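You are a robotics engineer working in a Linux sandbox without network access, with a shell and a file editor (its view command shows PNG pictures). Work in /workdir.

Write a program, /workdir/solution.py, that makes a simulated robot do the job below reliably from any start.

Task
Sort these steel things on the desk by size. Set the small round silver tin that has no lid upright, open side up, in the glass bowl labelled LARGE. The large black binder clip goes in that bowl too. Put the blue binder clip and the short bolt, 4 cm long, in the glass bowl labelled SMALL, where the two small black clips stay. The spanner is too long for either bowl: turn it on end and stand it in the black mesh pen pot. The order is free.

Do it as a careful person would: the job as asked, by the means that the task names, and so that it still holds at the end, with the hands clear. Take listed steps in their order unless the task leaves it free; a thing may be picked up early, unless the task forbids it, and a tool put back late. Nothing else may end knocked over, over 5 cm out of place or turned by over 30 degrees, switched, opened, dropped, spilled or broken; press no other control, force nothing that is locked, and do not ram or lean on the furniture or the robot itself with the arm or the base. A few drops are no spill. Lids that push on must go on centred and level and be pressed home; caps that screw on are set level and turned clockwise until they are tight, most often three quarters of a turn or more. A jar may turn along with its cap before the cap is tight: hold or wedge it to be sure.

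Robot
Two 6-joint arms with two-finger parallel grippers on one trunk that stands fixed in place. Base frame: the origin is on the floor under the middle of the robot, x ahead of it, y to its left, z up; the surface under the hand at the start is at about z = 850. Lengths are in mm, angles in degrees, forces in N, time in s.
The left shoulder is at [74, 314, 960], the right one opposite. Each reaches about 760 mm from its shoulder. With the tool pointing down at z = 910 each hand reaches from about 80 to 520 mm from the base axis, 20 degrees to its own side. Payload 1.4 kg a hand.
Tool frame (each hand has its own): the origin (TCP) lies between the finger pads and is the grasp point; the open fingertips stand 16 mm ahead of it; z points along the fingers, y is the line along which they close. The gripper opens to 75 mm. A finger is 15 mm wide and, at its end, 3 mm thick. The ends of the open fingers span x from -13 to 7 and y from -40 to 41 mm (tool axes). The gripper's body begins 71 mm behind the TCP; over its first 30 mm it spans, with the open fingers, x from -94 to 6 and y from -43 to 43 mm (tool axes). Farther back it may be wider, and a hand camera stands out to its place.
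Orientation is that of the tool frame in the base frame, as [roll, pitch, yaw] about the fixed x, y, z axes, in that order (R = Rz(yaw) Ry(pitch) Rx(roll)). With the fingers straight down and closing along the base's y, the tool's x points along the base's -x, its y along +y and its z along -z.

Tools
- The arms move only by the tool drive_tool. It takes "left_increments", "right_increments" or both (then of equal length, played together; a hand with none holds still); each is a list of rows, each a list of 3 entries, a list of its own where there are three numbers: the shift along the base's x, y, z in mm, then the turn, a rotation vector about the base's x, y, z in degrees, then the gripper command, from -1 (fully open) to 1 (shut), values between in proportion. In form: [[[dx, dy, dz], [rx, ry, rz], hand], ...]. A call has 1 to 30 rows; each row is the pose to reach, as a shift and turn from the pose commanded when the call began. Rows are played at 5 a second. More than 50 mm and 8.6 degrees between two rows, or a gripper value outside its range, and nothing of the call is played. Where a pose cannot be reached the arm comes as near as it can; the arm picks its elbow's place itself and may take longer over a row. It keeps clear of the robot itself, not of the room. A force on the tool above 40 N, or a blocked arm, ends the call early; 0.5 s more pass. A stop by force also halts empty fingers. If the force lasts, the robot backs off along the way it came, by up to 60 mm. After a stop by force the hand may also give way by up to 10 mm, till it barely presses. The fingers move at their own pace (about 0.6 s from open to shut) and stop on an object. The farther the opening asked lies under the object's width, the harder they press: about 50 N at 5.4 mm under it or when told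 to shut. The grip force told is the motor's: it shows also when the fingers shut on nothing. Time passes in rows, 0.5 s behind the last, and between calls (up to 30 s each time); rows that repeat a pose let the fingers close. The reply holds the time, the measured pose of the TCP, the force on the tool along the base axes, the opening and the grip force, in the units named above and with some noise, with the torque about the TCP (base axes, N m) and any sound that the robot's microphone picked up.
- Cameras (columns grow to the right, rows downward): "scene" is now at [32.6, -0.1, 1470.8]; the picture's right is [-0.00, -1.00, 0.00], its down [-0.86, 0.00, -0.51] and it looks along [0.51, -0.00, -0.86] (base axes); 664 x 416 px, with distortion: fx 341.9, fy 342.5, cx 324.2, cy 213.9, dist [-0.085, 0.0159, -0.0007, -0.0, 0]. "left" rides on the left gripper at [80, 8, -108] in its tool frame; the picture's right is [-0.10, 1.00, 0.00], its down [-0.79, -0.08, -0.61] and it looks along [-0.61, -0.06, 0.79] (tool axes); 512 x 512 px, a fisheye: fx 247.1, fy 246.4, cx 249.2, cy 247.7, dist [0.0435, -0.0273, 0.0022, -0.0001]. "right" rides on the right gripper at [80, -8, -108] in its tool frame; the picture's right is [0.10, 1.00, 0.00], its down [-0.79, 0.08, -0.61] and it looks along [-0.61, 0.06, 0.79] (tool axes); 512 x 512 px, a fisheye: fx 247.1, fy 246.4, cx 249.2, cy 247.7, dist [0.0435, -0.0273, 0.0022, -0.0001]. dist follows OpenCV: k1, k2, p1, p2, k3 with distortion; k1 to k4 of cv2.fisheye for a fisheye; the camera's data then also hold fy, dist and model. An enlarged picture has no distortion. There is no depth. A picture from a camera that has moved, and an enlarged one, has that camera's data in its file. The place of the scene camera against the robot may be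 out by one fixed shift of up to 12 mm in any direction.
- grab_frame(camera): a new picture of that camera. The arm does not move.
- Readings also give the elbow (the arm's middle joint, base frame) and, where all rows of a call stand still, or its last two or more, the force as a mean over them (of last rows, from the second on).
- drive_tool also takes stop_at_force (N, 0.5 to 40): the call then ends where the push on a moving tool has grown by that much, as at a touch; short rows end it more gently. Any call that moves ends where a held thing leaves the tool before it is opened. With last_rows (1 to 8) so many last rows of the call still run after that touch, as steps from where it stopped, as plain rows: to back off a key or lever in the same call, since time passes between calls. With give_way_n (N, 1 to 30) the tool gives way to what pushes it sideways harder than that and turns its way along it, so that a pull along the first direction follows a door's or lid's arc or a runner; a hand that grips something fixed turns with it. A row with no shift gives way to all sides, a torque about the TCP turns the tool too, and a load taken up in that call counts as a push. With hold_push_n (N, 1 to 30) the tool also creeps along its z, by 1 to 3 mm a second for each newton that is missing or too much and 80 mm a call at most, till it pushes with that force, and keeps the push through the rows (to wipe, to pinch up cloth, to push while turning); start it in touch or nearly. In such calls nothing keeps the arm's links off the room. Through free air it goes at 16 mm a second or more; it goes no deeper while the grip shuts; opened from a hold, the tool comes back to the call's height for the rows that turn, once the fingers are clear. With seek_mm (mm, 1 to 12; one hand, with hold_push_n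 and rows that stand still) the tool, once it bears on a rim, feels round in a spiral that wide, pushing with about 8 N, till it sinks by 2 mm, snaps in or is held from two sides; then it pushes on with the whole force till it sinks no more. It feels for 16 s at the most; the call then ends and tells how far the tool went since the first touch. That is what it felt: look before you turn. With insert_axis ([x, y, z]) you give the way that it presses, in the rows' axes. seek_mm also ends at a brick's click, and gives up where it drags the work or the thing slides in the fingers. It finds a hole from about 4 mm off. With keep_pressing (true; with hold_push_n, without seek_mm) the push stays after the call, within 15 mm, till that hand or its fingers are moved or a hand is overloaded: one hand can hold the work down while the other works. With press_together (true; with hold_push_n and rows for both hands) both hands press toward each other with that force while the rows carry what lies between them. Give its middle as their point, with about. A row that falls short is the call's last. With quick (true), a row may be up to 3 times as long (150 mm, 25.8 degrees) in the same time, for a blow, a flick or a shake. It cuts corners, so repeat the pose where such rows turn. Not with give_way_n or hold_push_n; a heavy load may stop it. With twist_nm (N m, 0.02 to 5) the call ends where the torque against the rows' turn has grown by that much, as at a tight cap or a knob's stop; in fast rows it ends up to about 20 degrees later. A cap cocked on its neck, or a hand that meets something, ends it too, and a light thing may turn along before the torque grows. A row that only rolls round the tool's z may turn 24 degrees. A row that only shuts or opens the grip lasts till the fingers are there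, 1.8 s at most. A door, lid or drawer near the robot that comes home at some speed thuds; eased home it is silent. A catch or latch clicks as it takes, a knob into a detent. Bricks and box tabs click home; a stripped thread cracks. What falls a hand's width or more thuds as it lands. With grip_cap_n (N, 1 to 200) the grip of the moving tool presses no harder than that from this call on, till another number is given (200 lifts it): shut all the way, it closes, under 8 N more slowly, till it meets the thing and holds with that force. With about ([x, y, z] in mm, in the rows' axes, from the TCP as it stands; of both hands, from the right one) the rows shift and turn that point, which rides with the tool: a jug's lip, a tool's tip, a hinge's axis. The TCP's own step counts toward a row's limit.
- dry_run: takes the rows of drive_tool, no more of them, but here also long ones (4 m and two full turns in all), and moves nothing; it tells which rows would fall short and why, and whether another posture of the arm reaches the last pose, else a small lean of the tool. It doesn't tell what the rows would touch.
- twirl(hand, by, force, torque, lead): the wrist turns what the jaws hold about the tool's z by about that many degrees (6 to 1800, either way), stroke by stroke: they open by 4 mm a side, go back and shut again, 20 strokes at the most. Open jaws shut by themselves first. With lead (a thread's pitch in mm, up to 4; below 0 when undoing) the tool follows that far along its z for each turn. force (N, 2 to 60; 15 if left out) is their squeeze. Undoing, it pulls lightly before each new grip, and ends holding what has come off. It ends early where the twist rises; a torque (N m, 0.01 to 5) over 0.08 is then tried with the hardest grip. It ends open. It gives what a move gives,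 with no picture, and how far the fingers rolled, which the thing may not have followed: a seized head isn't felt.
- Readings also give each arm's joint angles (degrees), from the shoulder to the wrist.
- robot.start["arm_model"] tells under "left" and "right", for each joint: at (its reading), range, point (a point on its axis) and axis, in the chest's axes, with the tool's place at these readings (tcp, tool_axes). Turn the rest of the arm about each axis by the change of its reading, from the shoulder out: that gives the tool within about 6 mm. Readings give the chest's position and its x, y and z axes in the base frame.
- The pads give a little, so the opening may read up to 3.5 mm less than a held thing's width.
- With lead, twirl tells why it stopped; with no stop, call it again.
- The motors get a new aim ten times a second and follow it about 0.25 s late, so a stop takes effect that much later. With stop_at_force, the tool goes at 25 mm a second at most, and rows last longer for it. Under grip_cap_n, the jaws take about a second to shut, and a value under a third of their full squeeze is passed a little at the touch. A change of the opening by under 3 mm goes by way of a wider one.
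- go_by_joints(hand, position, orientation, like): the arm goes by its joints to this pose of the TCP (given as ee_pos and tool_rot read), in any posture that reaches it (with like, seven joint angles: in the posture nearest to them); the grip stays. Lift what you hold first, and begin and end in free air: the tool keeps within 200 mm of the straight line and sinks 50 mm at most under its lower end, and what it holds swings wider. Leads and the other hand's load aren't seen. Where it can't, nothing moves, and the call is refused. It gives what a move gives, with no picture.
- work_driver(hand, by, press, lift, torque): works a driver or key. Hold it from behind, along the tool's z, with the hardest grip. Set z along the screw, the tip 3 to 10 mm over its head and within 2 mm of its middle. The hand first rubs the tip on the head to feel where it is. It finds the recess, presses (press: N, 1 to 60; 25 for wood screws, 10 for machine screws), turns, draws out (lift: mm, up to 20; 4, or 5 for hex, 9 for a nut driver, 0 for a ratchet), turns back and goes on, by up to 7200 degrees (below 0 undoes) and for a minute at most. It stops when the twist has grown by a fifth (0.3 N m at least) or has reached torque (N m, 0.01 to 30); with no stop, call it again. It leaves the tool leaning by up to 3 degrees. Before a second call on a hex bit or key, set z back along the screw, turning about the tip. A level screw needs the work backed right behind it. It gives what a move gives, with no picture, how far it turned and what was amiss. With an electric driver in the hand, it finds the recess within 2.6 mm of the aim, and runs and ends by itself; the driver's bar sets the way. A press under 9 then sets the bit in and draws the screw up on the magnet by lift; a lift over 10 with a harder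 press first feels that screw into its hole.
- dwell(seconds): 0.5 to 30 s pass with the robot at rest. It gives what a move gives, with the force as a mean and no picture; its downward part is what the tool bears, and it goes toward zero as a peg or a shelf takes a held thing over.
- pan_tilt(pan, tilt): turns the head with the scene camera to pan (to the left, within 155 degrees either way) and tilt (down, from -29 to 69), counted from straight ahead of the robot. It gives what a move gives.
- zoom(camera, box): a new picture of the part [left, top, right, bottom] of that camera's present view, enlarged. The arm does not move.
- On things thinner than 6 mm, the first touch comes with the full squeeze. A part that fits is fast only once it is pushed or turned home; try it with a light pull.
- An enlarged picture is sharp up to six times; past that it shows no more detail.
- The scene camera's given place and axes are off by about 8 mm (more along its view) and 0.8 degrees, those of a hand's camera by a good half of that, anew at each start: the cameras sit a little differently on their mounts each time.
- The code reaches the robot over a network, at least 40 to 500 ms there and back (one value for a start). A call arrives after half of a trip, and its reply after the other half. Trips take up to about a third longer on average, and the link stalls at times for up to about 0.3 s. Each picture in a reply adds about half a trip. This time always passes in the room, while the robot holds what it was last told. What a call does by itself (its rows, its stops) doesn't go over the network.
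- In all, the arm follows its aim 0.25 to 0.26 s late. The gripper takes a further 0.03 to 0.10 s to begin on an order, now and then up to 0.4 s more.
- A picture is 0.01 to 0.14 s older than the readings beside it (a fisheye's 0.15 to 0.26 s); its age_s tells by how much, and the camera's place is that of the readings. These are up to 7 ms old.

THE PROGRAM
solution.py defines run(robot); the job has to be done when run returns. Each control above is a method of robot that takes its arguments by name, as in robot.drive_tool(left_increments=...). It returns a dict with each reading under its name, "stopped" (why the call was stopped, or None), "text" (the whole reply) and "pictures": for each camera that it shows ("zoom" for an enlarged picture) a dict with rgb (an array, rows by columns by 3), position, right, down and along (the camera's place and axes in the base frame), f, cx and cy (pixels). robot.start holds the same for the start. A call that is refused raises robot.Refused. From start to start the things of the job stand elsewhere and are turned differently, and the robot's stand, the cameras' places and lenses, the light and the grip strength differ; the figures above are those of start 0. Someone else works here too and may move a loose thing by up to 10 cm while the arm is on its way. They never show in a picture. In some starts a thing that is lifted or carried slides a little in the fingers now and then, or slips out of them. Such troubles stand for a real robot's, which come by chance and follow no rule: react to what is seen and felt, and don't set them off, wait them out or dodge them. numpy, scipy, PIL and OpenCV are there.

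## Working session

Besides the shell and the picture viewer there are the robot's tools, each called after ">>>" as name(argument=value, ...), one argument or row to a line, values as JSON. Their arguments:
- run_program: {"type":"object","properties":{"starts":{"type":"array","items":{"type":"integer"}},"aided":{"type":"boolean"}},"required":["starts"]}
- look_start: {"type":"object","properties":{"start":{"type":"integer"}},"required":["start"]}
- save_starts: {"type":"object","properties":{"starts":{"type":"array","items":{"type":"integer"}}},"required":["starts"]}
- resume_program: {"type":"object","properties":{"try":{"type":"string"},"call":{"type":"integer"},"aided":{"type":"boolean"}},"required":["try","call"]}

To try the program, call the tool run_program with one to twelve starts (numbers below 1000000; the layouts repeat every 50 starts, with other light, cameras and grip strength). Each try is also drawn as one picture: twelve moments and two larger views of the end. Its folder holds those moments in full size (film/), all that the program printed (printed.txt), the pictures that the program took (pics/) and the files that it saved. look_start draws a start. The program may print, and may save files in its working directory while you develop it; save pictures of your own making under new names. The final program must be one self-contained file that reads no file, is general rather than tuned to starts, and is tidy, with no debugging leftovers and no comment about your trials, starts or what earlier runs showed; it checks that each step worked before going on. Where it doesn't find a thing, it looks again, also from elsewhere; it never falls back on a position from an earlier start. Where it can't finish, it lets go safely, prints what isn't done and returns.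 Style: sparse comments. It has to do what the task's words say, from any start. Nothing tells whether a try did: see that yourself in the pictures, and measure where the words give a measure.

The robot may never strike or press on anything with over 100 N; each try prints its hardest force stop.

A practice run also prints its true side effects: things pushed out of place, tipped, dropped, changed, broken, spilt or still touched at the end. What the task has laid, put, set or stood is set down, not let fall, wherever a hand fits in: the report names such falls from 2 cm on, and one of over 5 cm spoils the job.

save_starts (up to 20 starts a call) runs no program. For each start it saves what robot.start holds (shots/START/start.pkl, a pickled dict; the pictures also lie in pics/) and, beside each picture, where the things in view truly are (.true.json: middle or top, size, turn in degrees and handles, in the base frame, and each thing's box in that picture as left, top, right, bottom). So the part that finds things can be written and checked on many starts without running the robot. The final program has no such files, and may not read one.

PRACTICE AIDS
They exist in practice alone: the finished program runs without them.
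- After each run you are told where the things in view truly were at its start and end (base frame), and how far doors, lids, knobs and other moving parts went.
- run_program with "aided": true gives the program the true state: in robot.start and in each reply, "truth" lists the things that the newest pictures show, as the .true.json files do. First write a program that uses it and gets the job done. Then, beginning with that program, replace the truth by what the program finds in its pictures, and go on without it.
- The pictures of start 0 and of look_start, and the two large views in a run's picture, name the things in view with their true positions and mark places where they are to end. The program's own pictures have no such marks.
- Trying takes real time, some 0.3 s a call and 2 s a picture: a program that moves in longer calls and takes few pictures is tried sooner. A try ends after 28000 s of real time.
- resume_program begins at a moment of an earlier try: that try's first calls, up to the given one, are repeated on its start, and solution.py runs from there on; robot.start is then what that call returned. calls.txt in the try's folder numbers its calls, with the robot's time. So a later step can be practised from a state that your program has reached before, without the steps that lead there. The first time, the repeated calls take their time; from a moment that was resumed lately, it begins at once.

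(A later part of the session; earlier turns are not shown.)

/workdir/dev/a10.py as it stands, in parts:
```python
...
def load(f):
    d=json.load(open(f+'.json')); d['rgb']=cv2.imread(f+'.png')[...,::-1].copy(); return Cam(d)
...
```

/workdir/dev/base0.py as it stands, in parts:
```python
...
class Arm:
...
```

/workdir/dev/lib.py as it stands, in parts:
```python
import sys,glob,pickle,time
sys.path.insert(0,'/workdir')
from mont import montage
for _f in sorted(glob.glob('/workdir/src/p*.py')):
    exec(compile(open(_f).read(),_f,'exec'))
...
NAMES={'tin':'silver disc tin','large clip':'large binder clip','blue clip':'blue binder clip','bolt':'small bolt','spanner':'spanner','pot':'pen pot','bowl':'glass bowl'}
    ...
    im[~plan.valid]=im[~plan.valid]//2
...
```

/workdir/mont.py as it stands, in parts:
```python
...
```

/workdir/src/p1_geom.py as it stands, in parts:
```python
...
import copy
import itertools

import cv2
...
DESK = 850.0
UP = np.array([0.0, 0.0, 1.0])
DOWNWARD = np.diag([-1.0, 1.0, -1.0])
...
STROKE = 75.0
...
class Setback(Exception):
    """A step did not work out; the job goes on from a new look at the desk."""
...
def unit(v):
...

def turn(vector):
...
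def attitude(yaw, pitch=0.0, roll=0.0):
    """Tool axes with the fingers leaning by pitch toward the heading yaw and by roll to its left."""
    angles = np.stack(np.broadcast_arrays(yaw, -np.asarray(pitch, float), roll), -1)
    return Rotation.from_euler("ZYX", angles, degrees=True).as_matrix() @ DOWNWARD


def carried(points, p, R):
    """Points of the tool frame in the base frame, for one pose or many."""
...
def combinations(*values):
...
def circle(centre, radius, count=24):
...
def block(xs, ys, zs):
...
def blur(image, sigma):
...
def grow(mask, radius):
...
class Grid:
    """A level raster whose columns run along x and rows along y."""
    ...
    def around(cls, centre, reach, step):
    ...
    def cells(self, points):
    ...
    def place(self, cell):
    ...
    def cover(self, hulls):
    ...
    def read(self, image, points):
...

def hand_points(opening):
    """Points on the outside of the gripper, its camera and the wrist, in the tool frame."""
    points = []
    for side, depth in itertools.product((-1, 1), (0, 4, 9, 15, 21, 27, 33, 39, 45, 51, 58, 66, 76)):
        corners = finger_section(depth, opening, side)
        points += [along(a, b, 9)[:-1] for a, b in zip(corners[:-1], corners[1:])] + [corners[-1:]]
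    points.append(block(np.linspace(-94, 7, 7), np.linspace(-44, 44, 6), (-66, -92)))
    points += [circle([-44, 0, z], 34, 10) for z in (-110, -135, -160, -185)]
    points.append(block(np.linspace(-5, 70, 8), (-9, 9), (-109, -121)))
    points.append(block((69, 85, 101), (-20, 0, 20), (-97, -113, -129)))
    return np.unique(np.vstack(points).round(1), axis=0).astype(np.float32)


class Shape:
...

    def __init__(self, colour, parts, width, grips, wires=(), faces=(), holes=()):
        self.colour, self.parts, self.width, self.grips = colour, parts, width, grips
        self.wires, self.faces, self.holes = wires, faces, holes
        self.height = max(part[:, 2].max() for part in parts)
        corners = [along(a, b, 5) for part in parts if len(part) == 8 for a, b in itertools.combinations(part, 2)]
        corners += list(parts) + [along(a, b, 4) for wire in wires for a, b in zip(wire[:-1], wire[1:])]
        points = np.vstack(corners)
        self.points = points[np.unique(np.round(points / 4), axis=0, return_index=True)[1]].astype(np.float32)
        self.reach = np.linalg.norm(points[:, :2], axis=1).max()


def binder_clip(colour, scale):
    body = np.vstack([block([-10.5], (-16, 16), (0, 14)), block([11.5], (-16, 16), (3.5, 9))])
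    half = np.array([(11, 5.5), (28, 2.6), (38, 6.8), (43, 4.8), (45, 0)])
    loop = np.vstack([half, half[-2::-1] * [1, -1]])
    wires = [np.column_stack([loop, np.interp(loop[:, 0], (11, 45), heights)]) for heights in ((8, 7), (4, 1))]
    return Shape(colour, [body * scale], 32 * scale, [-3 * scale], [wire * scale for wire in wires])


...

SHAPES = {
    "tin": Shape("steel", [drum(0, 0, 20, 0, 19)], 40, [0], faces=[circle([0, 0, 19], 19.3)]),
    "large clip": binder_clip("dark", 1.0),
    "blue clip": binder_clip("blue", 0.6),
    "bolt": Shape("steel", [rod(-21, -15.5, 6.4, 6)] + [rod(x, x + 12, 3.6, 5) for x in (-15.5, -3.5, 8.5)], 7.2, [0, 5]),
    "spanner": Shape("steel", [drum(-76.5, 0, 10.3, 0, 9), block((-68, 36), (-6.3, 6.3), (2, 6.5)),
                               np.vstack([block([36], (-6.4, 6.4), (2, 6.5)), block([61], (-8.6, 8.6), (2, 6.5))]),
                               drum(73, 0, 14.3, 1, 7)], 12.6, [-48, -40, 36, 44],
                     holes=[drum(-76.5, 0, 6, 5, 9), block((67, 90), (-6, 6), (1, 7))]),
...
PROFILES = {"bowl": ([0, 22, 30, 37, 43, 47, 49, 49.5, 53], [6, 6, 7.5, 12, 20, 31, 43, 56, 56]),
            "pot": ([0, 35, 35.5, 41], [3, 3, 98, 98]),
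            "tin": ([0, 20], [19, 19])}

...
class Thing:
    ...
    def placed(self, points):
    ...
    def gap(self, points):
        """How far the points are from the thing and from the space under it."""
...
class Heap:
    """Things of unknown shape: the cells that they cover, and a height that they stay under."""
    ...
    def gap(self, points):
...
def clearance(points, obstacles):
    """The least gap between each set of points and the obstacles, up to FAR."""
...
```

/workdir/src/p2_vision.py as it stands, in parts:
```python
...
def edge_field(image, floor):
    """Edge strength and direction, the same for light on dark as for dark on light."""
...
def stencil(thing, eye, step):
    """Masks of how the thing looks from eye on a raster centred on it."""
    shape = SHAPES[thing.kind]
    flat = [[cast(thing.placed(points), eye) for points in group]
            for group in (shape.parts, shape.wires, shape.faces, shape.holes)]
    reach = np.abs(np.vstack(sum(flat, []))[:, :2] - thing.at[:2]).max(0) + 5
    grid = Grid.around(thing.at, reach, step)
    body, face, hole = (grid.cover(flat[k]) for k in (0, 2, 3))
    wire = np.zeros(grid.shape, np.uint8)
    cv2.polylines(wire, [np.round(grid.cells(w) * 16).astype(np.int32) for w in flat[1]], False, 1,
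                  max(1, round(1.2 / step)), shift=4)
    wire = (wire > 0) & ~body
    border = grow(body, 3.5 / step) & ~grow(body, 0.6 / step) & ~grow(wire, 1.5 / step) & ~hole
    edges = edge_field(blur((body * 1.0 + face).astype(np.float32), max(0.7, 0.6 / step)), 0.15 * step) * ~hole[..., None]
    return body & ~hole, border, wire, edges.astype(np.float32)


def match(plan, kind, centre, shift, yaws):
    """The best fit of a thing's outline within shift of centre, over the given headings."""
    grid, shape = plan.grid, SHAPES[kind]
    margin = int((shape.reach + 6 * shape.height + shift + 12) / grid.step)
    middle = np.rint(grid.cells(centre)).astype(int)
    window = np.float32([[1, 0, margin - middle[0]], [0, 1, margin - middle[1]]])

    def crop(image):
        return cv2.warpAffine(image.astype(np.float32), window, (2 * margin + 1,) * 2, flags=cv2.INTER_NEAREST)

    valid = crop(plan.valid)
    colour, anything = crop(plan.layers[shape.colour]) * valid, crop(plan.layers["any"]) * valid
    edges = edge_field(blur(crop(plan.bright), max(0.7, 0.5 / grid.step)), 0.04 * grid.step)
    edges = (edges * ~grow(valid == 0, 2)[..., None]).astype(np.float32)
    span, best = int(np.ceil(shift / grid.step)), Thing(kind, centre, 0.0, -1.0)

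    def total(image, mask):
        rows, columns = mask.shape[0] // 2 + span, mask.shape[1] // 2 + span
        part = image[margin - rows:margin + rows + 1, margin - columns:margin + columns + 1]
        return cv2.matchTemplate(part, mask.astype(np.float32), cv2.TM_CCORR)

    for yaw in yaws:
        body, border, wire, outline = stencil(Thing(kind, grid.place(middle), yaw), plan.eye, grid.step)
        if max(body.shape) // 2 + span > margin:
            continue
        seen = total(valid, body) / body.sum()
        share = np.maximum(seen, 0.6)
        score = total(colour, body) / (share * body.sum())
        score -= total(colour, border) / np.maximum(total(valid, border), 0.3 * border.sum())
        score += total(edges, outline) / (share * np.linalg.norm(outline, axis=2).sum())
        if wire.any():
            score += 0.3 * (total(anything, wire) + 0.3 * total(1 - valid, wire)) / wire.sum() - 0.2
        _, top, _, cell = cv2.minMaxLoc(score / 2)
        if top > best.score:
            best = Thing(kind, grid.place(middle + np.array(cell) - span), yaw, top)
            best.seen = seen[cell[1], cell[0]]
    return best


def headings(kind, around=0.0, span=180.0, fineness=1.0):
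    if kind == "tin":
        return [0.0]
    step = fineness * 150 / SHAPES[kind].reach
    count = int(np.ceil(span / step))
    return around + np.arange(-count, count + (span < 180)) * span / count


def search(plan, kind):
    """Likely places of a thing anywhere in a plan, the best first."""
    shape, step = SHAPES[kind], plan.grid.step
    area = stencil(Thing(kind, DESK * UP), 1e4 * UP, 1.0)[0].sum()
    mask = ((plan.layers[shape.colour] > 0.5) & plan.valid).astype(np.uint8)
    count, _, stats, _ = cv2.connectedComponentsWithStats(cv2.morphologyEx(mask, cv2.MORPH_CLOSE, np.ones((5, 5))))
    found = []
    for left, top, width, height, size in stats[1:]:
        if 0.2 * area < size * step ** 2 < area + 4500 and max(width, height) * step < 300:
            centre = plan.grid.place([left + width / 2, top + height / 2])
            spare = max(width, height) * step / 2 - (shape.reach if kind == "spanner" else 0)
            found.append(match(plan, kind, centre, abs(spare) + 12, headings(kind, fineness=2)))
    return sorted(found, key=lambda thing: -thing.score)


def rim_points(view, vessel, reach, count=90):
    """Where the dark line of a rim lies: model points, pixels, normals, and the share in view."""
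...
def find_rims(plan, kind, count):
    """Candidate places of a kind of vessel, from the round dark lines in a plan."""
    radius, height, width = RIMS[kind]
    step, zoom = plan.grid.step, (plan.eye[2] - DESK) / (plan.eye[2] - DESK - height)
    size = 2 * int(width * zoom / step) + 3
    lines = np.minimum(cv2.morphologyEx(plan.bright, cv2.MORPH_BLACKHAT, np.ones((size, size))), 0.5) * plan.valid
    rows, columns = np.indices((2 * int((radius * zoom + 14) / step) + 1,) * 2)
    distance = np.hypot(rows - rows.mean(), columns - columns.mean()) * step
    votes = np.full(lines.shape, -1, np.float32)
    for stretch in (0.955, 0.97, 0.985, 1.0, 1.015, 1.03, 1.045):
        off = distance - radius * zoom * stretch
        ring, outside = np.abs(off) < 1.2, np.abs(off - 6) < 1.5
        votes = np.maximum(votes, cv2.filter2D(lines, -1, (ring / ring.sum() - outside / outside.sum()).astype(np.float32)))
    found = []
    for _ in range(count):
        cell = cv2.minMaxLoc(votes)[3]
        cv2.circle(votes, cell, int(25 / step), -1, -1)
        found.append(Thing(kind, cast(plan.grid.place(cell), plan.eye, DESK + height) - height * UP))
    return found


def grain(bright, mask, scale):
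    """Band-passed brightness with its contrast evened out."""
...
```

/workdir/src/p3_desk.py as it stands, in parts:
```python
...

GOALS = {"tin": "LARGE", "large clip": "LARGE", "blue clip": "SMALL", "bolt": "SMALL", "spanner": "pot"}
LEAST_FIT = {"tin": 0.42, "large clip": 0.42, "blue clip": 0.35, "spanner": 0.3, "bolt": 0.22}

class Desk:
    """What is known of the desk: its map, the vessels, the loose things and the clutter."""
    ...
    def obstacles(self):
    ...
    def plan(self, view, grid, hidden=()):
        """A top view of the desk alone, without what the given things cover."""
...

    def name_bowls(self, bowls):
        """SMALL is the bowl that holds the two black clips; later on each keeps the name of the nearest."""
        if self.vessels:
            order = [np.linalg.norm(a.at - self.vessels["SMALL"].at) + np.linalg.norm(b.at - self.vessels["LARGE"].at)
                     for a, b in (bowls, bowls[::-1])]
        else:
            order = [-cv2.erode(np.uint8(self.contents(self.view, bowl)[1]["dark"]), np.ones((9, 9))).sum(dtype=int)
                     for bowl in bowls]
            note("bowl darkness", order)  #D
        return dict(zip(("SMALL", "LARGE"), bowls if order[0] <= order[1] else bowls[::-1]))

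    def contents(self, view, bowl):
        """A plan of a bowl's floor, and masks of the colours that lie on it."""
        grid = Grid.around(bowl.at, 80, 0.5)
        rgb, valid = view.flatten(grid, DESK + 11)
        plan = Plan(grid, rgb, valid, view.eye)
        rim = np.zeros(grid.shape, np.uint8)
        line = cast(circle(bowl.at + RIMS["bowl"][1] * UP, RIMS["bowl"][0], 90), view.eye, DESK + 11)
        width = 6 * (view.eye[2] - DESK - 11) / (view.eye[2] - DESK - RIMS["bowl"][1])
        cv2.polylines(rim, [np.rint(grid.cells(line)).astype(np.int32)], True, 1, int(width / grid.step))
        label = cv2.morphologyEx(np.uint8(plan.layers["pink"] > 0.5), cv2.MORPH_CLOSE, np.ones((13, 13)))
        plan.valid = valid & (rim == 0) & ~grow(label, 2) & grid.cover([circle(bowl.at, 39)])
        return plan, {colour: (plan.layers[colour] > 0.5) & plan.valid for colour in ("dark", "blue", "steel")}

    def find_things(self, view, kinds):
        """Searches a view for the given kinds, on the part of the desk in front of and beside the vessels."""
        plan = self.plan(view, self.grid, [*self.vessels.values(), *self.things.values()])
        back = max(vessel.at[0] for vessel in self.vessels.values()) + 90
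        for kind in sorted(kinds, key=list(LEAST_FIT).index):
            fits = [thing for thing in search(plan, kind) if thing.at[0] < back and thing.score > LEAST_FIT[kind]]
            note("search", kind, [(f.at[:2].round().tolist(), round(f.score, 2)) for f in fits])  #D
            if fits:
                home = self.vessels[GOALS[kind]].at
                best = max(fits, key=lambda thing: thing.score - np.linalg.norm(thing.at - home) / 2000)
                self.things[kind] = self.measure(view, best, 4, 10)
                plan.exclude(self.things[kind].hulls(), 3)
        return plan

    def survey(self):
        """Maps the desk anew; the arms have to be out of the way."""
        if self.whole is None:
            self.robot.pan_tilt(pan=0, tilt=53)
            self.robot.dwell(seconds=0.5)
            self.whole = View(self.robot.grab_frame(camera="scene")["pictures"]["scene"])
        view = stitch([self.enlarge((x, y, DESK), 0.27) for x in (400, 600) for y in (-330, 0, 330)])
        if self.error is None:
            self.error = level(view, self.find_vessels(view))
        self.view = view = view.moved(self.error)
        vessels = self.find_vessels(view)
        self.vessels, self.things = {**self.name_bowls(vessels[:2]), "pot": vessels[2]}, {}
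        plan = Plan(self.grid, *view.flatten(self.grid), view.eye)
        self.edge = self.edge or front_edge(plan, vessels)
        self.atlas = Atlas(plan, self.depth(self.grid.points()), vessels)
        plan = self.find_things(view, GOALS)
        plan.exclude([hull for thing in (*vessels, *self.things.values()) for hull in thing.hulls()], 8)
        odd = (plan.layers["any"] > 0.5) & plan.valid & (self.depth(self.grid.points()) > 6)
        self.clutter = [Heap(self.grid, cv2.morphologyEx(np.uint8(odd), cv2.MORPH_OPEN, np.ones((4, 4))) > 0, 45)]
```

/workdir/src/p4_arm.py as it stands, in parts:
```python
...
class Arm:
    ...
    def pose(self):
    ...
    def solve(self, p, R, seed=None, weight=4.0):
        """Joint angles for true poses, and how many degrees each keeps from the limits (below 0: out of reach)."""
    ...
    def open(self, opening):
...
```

View /workdir/v/a.png

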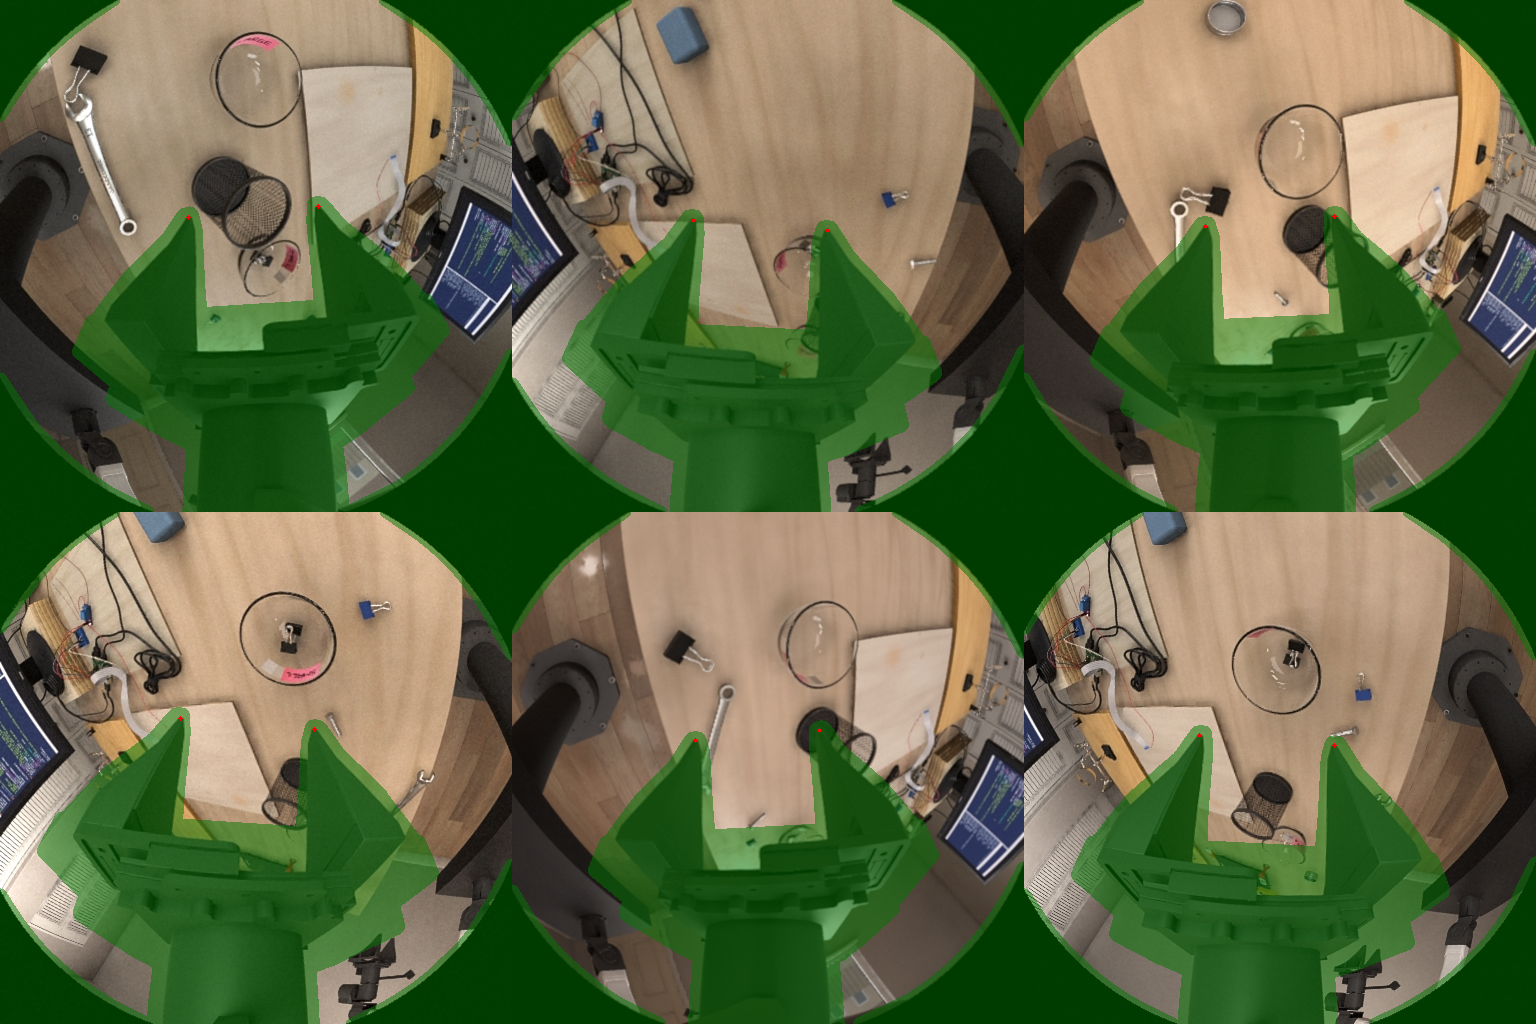

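```bash
cd /workdir; python3 - <<'EOF'
s=open('src/p1_geom.py').read()
s=s.replace('''    angles = np.stack(np.broadcast_arrays(yaw, -np.asarray(pitch, float), roll), -1)
    return Rotation.from_euler("ZYX", angles, degrees=True).as_matrix() @ DOWNWARD''','''    angles = np.stack(np.broadcast_arrays(yaw, roll, -np.asarray(pitch, float)), -1)
    return Rotation.from_euler("ZXY", angles, degrees=True).as_matrix() @ DOWNWARD''')
s=s.replace("import itertools\n","import functools\nimport itertools\n")
s=s.replace("def hand_points(opening):","@functools.lru_cache(maxsize=64)\ndef hand_points(opening):")
s=s.replace("SHAPES = {","SHAPES = {",1)
open('src/p1_geom.py','w').write(s)

s=open('src/p2_vision.py').read()
s=s.replace("- thing.at[:2]).max(0) + 5\n","- thing.at[:2]).max(0) + 9\n")
s=s.replace('''    border = grow(body, 3.5 / step) & ~grow(body, 0.6 / step) & ~grow(wire, 1.5 / step) & ~hole
''','''    beside = cv2.distanceTransform(np.uint8(~body), cv2.DIST_L2, 3) * step * ~(grow(wire, 2 / step) | hole)
    border, margin = (beside > 1.2) & (beside < 3.6), (beside >= 3.6) & (beside < 8)
''')
s=s.replace("    return body & ~hole, border, wire, edges.astype(np.float32)","    return body & ~hole, border, margin, wire, edges.astype(np.float32)")
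a=s.index("def match("); b=s.index("def headings(")
s=s[:a]+'''def match(plan, kind, centre, shift, yaws):
    """The best fit of a thing's outline within shift of centre, over the given headings."""
    grid, shape = plan.grid, SHAPES[kind]
    slant = np.linalg.norm((centre - plan.eye)[:2]) / (plan.eye[2] - DESK - shape.height)
    reach = int((1.15 * shape.reach + (slant + 0.6) * shape.height + shift + 12) / grid.step)
    middle = np.rint(grid.cells(centre)).astype(int)
    window = np.float32([[1, 0, reach - middle[0]], [0, 1, reach - middle[1]]])

    def crop(image):
        return cv2.warpAffine(np.float32(image), window, (2 * reach + 1,) * 2, flags=cv2.INTER_NEAREST)

    valid = crop(plan.valid)
    colour, anything = crop(plan.layers[shape.colour]) * valid, crop(plan.layers["any"]) * valid
    edges = edge_field(blur(crop(plan.bright), max(0.7, 0.5 / grid.step)), 0.04 * grid.step)
    edges = np.float32(edges * ~grow(valid == 0, 2)[..., None])
    span, best = int(np.ceil(shift / grid.step)), Thing(kind, centre, 0.0, -1.0)

    def total(image, mask):
        rows, columns = mask.shape[0] // 2 + span, mask.shape[1] // 2 + span
        part = image[reach - rows:reach + rows + 1, reach - columns:reach + columns + 1]
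        return cv2.matchTemplate(part, np.float32(mask), cv2.TM_CCORR)

    for yaw in yaws:
        body, border, margin, wire, outline = stencil(Thing(kind, grid.place(middle), yaw), plan.eye, grid.step)
        if max(body.shape) // 2 + span > reach:
            continue
        seen = total(valid, body) / body.sum()
        score = total(colour, body) / body.sum() + total(edges, outline) / np.linalg.norm(outline, axis=2).sum()
        score /= np.maximum(seen, 0.7)
        for layer, ring in ((colour, border), (anything, margin)):
            score -= total(layer, ring) / np.maximum(total(valid, ring), 0.3 * ring.sum())
        if wire.any():
            score += 0.4 * total(anything + 0.3 * (1 - valid), wire) / wire.sum() - 0.25
        _, top, _, cell = cv2.minMaxLoc(score / 2)
        if top > best.score:
            best = Thing(kind, grid.place(middle + np.array(cell) - span), yaw, top)
            best.seen = seen[cell[1], cell[0]]
    return best


'''+s[b:]
s=s.replace('''def search(plan, kind):
    """Likely places of a thing anywhere in a plan, the best first."""''','''def search(plan, kind, back):
    """Likely places of a thing in a plan, up to x = back."""''')
s=s.replace('''        if 0.2 * area < size * step ** 2 < area + 4500 and max(width, height) * step < 300:
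            centre = plan.grid.place([left + width / 2, top + height / 2])
''','''        centre = plan.grid.place([left + width / 2, top + height / 2])
        if 0.2 * area < size * step ** 2 < area + 4500 and max(width, height) * step < 300 and centre[0] < back:
''')
s=s.replace("    return sorted(found, key=lambda thing: -thing.score)\n\n\ndef rim_points","    return found\n\n\ndef rim_points")
open('src/p2_vision.py','w').write(s)

s=open('src/p3_desk.py').read()
a=s.index("    def name_bowls("); b=s.index("    def contents(")
s=s[:a]+s[b:]
s=s.replace('GOALS = {"tin": "LARGE", "large clip": "LARGE", "blue clip": "SMALL", "bolt": "SMALL", "spanner": "pot"}\n','')
s=s.replace('''fits = [thing for thing in search(plan, kind) if thing.at[0] < back and thing.score > LEAST_FIT[kind]]''','''fits = [thing for thing in search(plan, kind, back) if thing.score > LEAST_FIT[kind]]''')
s=s.replace('''                home = self.vessels[GOALS[kind]].at
                best = max(fits, key=lambda thing: thing.score - np.linalg.norm(thing.at - home) / 2000)
''','''                best = max(fits, key=lambda thing: thing.score - np.linalg.norm(thing.at - self.vessels["pot"].at) / 3000)
''')
s=s.replace('''        self.vessels, self.things = {**self.name_bowls(vessels[:2]), "pot": vessels[2]}, {}
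''','''        right, left = sorted(vessels[:2], key=lambda bowl: bowl.at[1])
        self.vessels, self.things = {"left": left, "right": right, "pot": vessels[2]}, {}
''')
s=s.replace("self.find_things(view, GOALS)","self.find_things(view, SHAPES)")
open('src/p3_desk.py','w').write(s)
EOF
cat > src/p5_plan.py <<'EOF'


# ---------------------------------------------------------------- planning

class Load:
    """A thing as it sits in the hand, in the tool frame."""

    def __init__(self, thing, p, R):
        shape = SHAPES[thing.kind]
        self.kind, self.width = thing.kind, shape.width
        self.axes = R.T @ turn(thing.yaw * UP)
        self.origin = R.T @ (thing.at - p)
        self.points = np.float32(self.local(shape.points))
        self.hulls = [self.local(part) for part in (*shape.parts, *shape.wires)]
        self.centre = self.local(shape.height / 2 * UP)
        self.foot = self.local(np.array([np.sign(self.centre @ self.axes[:, 0]) * shape.reach, 0, 4]))

    def local(self, points):
        return points @ self.axes.T + self.origin


class Move:
    """A pose at which the fingers shut or open."""

    def __init__(self, p, R, opening, cost, **more):
        self.p, self.R, self.opening, self.cost = p, R, opening, cost
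        self.__dict__.update(more)


def crowding(gap, wanted):
    """The cost of keeping less than the wanted gap."""
    return 2 * np.maximum(wanted - gap, 0) + 15 * np.maximum(0.4 * wanted - gap, 0) + 1000 * (gap < 0.5)


def strain(spare):
    return 1.5 * np.maximum(10 - spare, 0) + 1000 * (spare < 2.5)


def hand_gaps(p, R, openings, obstacles):
    """The clearance of the hand from the obstacles, and of its body from the desk."""
    gaps = np.zeros(len(p))
    for opening in np.unique(openings):
        hand, chosen = hand_points(opening), np.broadcast_to(openings == opening, len(p))
        points = carried(hand, p[chosen], R[chosen])
        gaps[chosen] = np.minimum(clearance(points, obstacles), points[:, hand[:, 2] < -30, 2].min(1) - DESK - 4)
    return gaps


def plan_grasps(arm, thing, obstacles):
    """Ways to take a thing from the desk, the best first."""
    shape, round_thing = SHAPES[thing.kind], thing.kind == "tin"
    headings, skews = (np.arange(0, 360, 15), [0]) if round_thing else ((0, 180), (-14, -7, 0, 7, 14))
    heading, skew, pitch, roll, grip, play = combinations(
        headings, skews, (-10, 0, 8, 16, 24, 32, 40), (-15, -10, -5, 0, 5, 10, 15), shape.grips, (13, 20, 28))
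    R, opening = attitude(thing.yaw + heading + skew, pitch, roll), np.minimum(shape.width + play, STROKE)
    lowest = -16 * R[:, 2, 2] + np.maximum(-7 * R[:, 2, 0], 4 * R[:, 2, 0]) + np.abs(R[:, 2, 1]) * opening / 2
    lowest += 5 * round_thing
    ahead = np.minimum((lowest - 0.55 * shape.flank) / -R[:, 2, 2], 14)
    p = (thing.placed(np.outer(grip, [1, 0, 0])) - R[:, :, 2] * ahead[:, None]) * [1, 1, 0] + np.outer(DESK + lowest, UP)
    miss = np.abs(R[:, 2, 1]) * (opening + shape.width) / 2
    cost = 0.7 * np.abs(skew) + 0.8 * np.abs(roll) + 0.1 * np.abs(pitch - 16) + 25 * np.maximum(miss - 0.45 * shape.flank, 0)
    cost += strain(arm.solve(p, R)[1])
    keep = np.argsort(cost)[:min(900, (cost < 1000).sum())]
    p, R, opening, cost = p[keep], R[keep], opening[keep], cost[keep]
    others = [obstacle for obstacle in obstacles if obstacle is not thing]
    cost += crowding(hand_gaps(p, R, opening, others), 12) + crowding(hand_gaps(p, R, opening, [thing]), 10) / 2
    moves, styles = [], set()
    for k, source in zip(np.argsort(cost), keep[np.argsort(cost)]):
        style = (heading[source] // 45, pitch[source], grip[source] > 0 and thing.kind == "spanner")
        if cost[k] < 500 and style not in styles:
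            styles.add(style)
            aligned = Thing(thing.kind, p[k], thing.yaw + skew[source])
            aligned.at = thing.placed(np.array([grip[source], 0, 0])) - turn(aligned.yaw * UP)[:, 0] * grip[source]
            moves.append(Move(p[k], R[k], opening[k], cost[k], load=Load(aligned, p[k], R[k])))
    return moves


def reachable(arm, R, anchor, point):
    """Those attitudes in which the arm can bring a point of the tool near a place."""
    return R[arm.solve(point - R @ anchor, R)[1] > 0]


def cheapest(arm, p, R, opening, cost, obstacles, wanted):
    """Adds the costs of the hand's clearance and of the arm's posture, and picks the best pose."""
    best = None
    for batch in np.array_split(np.argsort(cost), len(cost) // 250 + 1)[:8]:
        if not len(batch) or cost[batch[0]] >= (500 if best is None else best.cost):
            break
        gaps = hand_gaps(p[batch], R[batch], opening, obstacles)
        total = cost[batch] + crowding(gaps, wanted) + strain(arm.solve(p[batch], R[batch])[1])
        k = total.argmin()
        if total[k] < (500 if best is None else best.cost):
            best = Move(p[batch[k]], R[batch[k]], opening, total[k], gap=gaps[k])
    return best


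def plan_set_down(arm, load, bowl, contents, obstacles):
    """Where to let go of a small thing: low over the bowl's floor and clear of what lies there."""
    opening = round(load.width + 8)
    if load.kind == "tin":
        R = turn(np.outer(np.arange(0, 360, 10), UP)) @ load.axes.T
        spots = np.vstack([circle(bowl.at, 7, 12), bowl.at])
    else:
        R = attitude(*combinations(np.arange(0, 360, 20), (0, 12, 22, 32, 42), (-20, -10, 0, 10, 20)))
        spots = np.vstack([bowl.at, circle(bowl.at, 9, 6), circle(bowl.at, 17, 12), circle(bowl.at, 24, 16)])
    R = reachable(arm, R, load.centre, bowl.at + 15 * UP)
    R, spots = np.repeat(R, len(spots), 0), np.tile(spots, (len(R), 1))
    if not len(R):
        return None
    tips = block((-4, 7), np.outer((-1, 1), (load.width / 2, opening / 2 + 3)).ravel(), [16])
    p = spots - R @ load.centre
    points = carried(np.vstack([load.points[::2], tips]), p, R)
    rest = np.interp(np.linalg.norm(points[..., :2] - np.float32(bowl.at[:2]), axis=2), *PROFILES["bowl"]) + DESK
    lift = (rest - points[..., 2]).max(1) + 1.5
    points[..., 2] += lift[:, None]
    for _ in range(4):
        step = np.maximum(1 - clearance(points, contents), 0).clip(0, 5) * 1.5
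        lift, points[..., 2] = lift + step, points[..., 2] + step[:, None]
    p, near = p + lift[:, None] * UP, clearance(points, contents)
    fall = (p + R @ load.centre)[:, 2] - DESK - 7.5 - SHAPES[load.kind].height / 2
    off_centre = np.linalg.norm(spots - bowl.at, axis=1)
    cost = 1.2 * fall + 4 * np.maximum(fall - 9, 0) + 1.2 * np.maximum(10 - near, 0) + 1000 * (near < 0.5)
    cost += 0.6 * np.abs(off_centre - 7) if load.kind == "tin" else 0.15 * off_centre
    cost += 20 * np.abs(R[:, 2, 1]) + crowding(clearance(points[..., :2] @ np.eye(2, 3) + (DESK + 54) * UP, [bowl]), 6)
    outside = [obstacle for obstacle in obstacles if obstacle is not bowl]
    move = cheapest(arm, p, R, opening, cost, [Rim(bowl), *outside], 10)
    if move is not None:  #D
        k = np.abs(p - move.p).sum(1).argmin(); move.info = (round(fall[k], 1), round(near[k], 1), round(off_centre[k]))  #D
    return move


def plan_stand(arm, load, pot, obstacles):
    """Where to let go of the spanner: its foot on the pot's floor, its shaft leaning close to the rim."""
    down = unit(load.foot - load.centre)
    upright = Rotation.align_vectors([-UP], [down])[0].as_matrix()
    heading, toward, lean = combinations(np.arange(0, 360, 10), np.arange(0, 360, 30), (5, 11))
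    side = turn(np.outer(toward, UP))
    R = turn(side[:, :, 1] * lean[:, None]) @ turn(np.outer(heading, UP)) @ upright
    p = pot.at + 4 * UP + side[:, :, 0] * np.where(lean > 8, 4, 12)[:, None] - R @ load.foot
    shaft = carried(load.points, p, R)
    cost = crowding(clearance(shaft[..., :2] @ np.eye(2, 3) * (shaft[..., 2:] < DESK + 100) + pot.at * [1, 1, 0]
                              * (shaft[..., 2:] >= DESK + 100) + (DESK + 90) * UP, [pot]), 8)
    cost += 4 * (1 - (side[:, :, 0] * R[:, :, 2]).sum(1)) + strain(arm.solve(p, R)[1])
    return cheapest(arm, p, R, 45, cost, obstacles, 18)


def plan_release(arm, load, vessel, contents, obstacles):
    if vessel.kind == "pot":
        return plan_stand(arm, load, vessel, obstacles)
    return plan_set_down(arm, load, vessel, contents, obstacles)


def plan_transfer(arms, thing, vessel, contents, obstacles):
    """The arm, grasp and release that together cost the least."""
    options = sorted(((grasp, arm) for arm in arms for grasp in plan_grasps(arm, thing, obstacles)), key=lambda o: o[0].cost)
    others, best, least = [obstacle for obstacle in obstacles if obstacle is not thing], None, np.inf
    for grasp, arm in options[:30]:
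        if grasp.cost + 8 > least:
            break
        release = plan_release(arm, grasp.load, vessel, contents, others)
        if release is not None and grasp.cost + release.cost < least:
            best, least = (arm, grasp, release), grasp.cost + release.cost
    if best is None:
        raise Setback(f"no way to move the {thing.kind} was found")
    return best
EOF
python3 - <<'EOF'
s=open('/workdir/src/p1_geom.py').read()
s=s.replace('''    def __init__(self, colour, parts, width, grips, wires=(), faces=(), holes=()):
        self.colour, self.parts, self.width, self.grips = colour, parts, width, grips
''','''    def __init__(self, colour, parts, width, flank, grips, wires=(), faces=(), holes=()):
        self.colour, self.parts, self.width, self.flank, self.grips = colour, parts, width, flank, grips
''')
s=s.replace("32 * scale, [-3 * scale]","32 * scale, 13 * scale, [-3 * scale]").replace("0, 19)], 40, [0]","0, 19)], 40, 19, [0]").replace("7.2, [0, 5])","7.2, 8, [0, 5])").replace("12.6, [-48,","12.6, 7, [-48,")
s=s.replace('''            "pot": ([0, 35, 35.5, 41], [3, 3, 98, 98]),
''','''            "wall": ([0, 40, 43, 47, 49, 49.5, 53], [-1, -1, 20, 31, 43, 56, 56]),
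            "pot": ([0, 35, 35.5, 41], [3, 3, 98, 98]),
''')
open('/workdir/src/p1_geom.py','w').write(s)
s=open('/workdir/src/p5_plan.py').read()
s=s.replace("[Rim(bowl), *outside]",'[Thing("wall", bowl.at), *outside]')
s=s.replace(''' + crowding(clearance(points[..., :2] @ np.eye(2, 3) + (DESK + 54) * UP, [bowl]), 6)''',''' + crowding(49 - radius.max(1), 6)''')
s=s.replace('''    rest = np.interp(np.linalg.norm(points[..., :2] - np.float32(bowl.at[:2]), axis=2), *PROFILES["bowl"]) + DESK
    lift = (rest - points[..., 2]).max(1) + 1.5
''','''    radius = np.linalg.norm(points[..., :2] - np.float32(bowl.at[:2]), axis=2)
    lift = (DESK + np.interp(radius, *PROFILES["bowl"]) - points[..., 2]).max(1) + 1.5
''')
a=s.index("    cost = crowding(clearance(shaft"); b=s.index("    cost += 4 * (1 -")
s=s[:a]+'''    radius = np.linalg.norm(shaft[..., :2] - pot.at[:2], axis=2) * (shaft[..., 2] < DESK + pot.height + 2)
    cost = crowding(35 - radius.max(1), 8)
'''+s[b:]
open('/workdir/src/p5_plan.py','w').write(s)
EOF
cat > dev/t3.py <<'EOF'
from lib import *
import json
class R_: pass
def layout(s):
    st=pickle.load(open(f'shots/{s}/start.pkl','rb')); th={}
    for c in ['scene','left','right']:
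        for t in json.load(open(f'shots/{s}/pics/000_{c}.true.json'))['things']:
            if 'centre' in t: th[(t['name'],tuple(t['centre']))]=t
    r=R_(); r.start=st; d=Desk(r)
    b=sorted([t['centre'][:2] for t in th.values() if t['name']=='glass bowl'],key=lambda c:c[1])
    if len(b)<2: return None
    d.vessels={'right':Thing('bowl',[*b[0],850]),'left':Thing('bowl',[*b[1],850])}
    for t in th.values():
        for k,n in NAMES.items():
            if t['name']==n and k!='bowl':
                x=Thing(k,[*t['centre'][:2],850],t['yaw']+(90 if 'clip' in k else 0))
                (d.vessels if k=='pot' else d.things)[k]=x
    return d,[Arm(r,side,d) for side in('left','right')]
def ypr(R):
    a=Rotation.from_matrix(R@DOWNWARD).as_euler('ZXY',degrees=True); return (round(a[0]),round(-a[2]),round(a[1]))
if __name__=='__main__':
  for s in map(int,sys.argv[1:]):
    L=layout(s)
    if L is None: continue
    d,arms=L; rng=np.random.default_rng(s); inside={'left':[],'right':[],'pot':[]}
    b=d.vessels['right']; g=Grid.around(b.at,60,.5); a=rng.uniform(0,360)
    inside['right'].append(Heap(g,g.cover([Thing('tin',b.at,a).placed(block((6,28),(-17,17),[0]))]),17))
    print('--',s,{k:v.at[:2].astype(int).tolist() for k,v in d.vessels.items()})
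    for k,v in (('tin','left'),('large clip','left'),('blue clip','right'),('bolt','right'),('spanner','pot')):
        if k not in d.things: continue
        t0=time.time(); th=d.things[k]
        try:
            arm,g_,r=plan_transfer(arms if v=='pot' else [arms[v=='right']],th,d.vessels[v],inside[v],d.obstacles())
            print(f'{k:10s}',arm.side[0],'g %4.0f'%g_.cost,ypr(g_.R),g_.opening,'r %4.0f'%r.cost,ypr(r.R),'gap %.0f'%r.gap,*[float(x).__round__(1) for x in getattr(r,'info',())],'t %.1f'%(time.time()-t0))
            c=r.p+r.R@g_.load.centre; ax=r.R@g_.load.axes[:,0]
            inside[v].append(Thing(k,[c[0],c[1],856],np.degrees(np.arctan2(ax[1],ax[0]))))
        except Setback as e: print(k,'FAIL',th.at,th.yaw)
        del d.things[k]
EOF
python3 dev/t3.py 0 1 2 3 4 5
```

```text
-- 0 {'right': [541, -74], 'left': [548, 189], 'pot': [503, 60]}
tin        l g    1 (-61, 8, 0) 68.0 r   10 (0, 8, 0) gap 6 0.9 25.0 7.0 t 1.2
large clip l g    2 (49, 40, 0) 60.0 r   59 (0, 32, 0) gap 9 15.2 1.1 17.0 t 2.6
blue clip  r g    2 (27, 40, 0) 47.2 r   14 (60, 22, 0) gap 10 1.7 1.9 9.0 t 0.8
bolt       r g    1 (18, 24, 0) 35.2 r   17 (40, 22, 0) gap 14 4.7 1.8 9.0 t 2.8
spanner    l g    1 (-88, 8, 0) 40.6 r    0 (0, 93, 0) gap 19 t 1.3
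-- 1 {'right': [540, -270], 'left': [549, 126], 'pot': [570, -10]}
tin        l g    1 (-35, 24, 0) 60.0 r   10 (-60, 24, 0) gap 5 0.9 25.0 7.0 t 0.9
large clip l g    2 (-34, 40, 0) 60.0 r   72 (0, 42, 0) gap 11 18.2 1.0 17.0 t 1.2
blue clip  r g    2 (13, 40, 0) 47.2 r   14 (0, 22, 0) gap 10 1.7 1.9 9.0 t 0.4
bolt       r g    1 (-70, 24, 0) 35.2 r   17 (0, 22, 0) gap 16 4.6 1.7 9.0 t 6.1
spanner    l g    1 (-110, 8, 0) 40.6 r    0 (-30, 87, 0) gap 20 t 1.3
-- 2 {'right': [530, -229], 'left': [613, 110], 'pot': [613, -45]}
tin        l g    2 (46, 32, 0) 60.0 r   64 (-40, 32, 0) gap 1 0.9 25.0 7.0 t 0.6
large clip l g    2 (11, 32, 0) 60.0 r   80 (-20, 32, 0) gap 7 18.5 1.5 0.0 t 0.9
blue clip  r g    0 (56, 16, 0) 47.2 r    9 (-60, 32, 0) gap 9 2.3 8.6 17.0 t 0.3
bolt       r g    0 (7, 16, 0) 35.2 r   18 (20, 12, 0) gap 12 6.3 2.3 9.0 t 2.1
spanner    r g    5 (-66, 8, 5) 40.6 r    0 (60, 93, 0) gap 19 t 1.9
-- 3 {'right': [578, -250], 'left': [594, 156], 'pot': [626, 6]}
tin        l g    1 (21, 24, 0) 68.0 r   10 (0, 24, 0) gap 5 0.9 25.0 7.0 t 0.7
large clip l g    0 (-45, 16, 0) 60.0 r   73 (0, 22, 0) gap 6 17.0 1.0 9.0 t 1.4
blue clip  r g    2 (104, 0, 0) 47.2 r   20 (20, 22, 0) gap 12 8.8 1.8 0.0 t 1.5
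bolt       r g    1 (28, 24, 0) 35.2 r   18 (20, 22, 0) gap 11 6.2 2.4 9.0 t 2.1
spanner    l g    1 (65, 8, 0) 40.6 r    0 (-30, 93, 0) gap 25 t 1.5
-- 4 {'right': [660, -234], 'left': [650, 170], 'pot': [634, 23]}
tin        l g    2 (-25, 32, 0) 68.0 r   67 (-15, 32, 0) gap 1 0.9 25.0 7.0 t 0.6
large clip l g    2 (-27, 32, 0) 60.0 r   80 (-20, 32, 0) gap 7 18.5 1.5 0.0 t 0.6
blue clip  r g    1 (-88, 8, 0) 47.2 r   30 (0, 32, 0) gap 7 9.4 1.7 0.0 t 1.9
bolt       r g    2 (67, 32, 0) 35.2 r   22 (0, 32, 0) gap 10 9.1 2.2 0.0 t 1.3
spanner    l g    2 (-90, 32, 0) 40.6 r    8 (90, -58, -11) gap 22 t 1.2
-- 5 {'right': [524, -163], 'left': [534, 82], 'pot': [560, -30]}
tin        l g    1 (-32, 24, 0) 60.0 r   10 (-60, 24, 0) gap 5 0.9 25.0 7.0 t 0.9
large clip l g    2 (-45, 0, 0) 60.0 r   69 (-60, 12, 0) gap 5 15.9 2.0 17.0 t 1.7
blue clip  r g    0 (-69, 16, 0) 47.2 r    8 (-60, 12, 0) gap 10 0.4 5.4 9.0 t 0.3
bolt       r g    1 (101, 24, 0) 35.2 r   17 (20, 12, 0) gap 10 4.4 1.2 9.0 t 6.6
spanner    l g    1 (-98, 8, 0) 40.6 r    0 (0, 87, 0) gap 20 t 1.3
```

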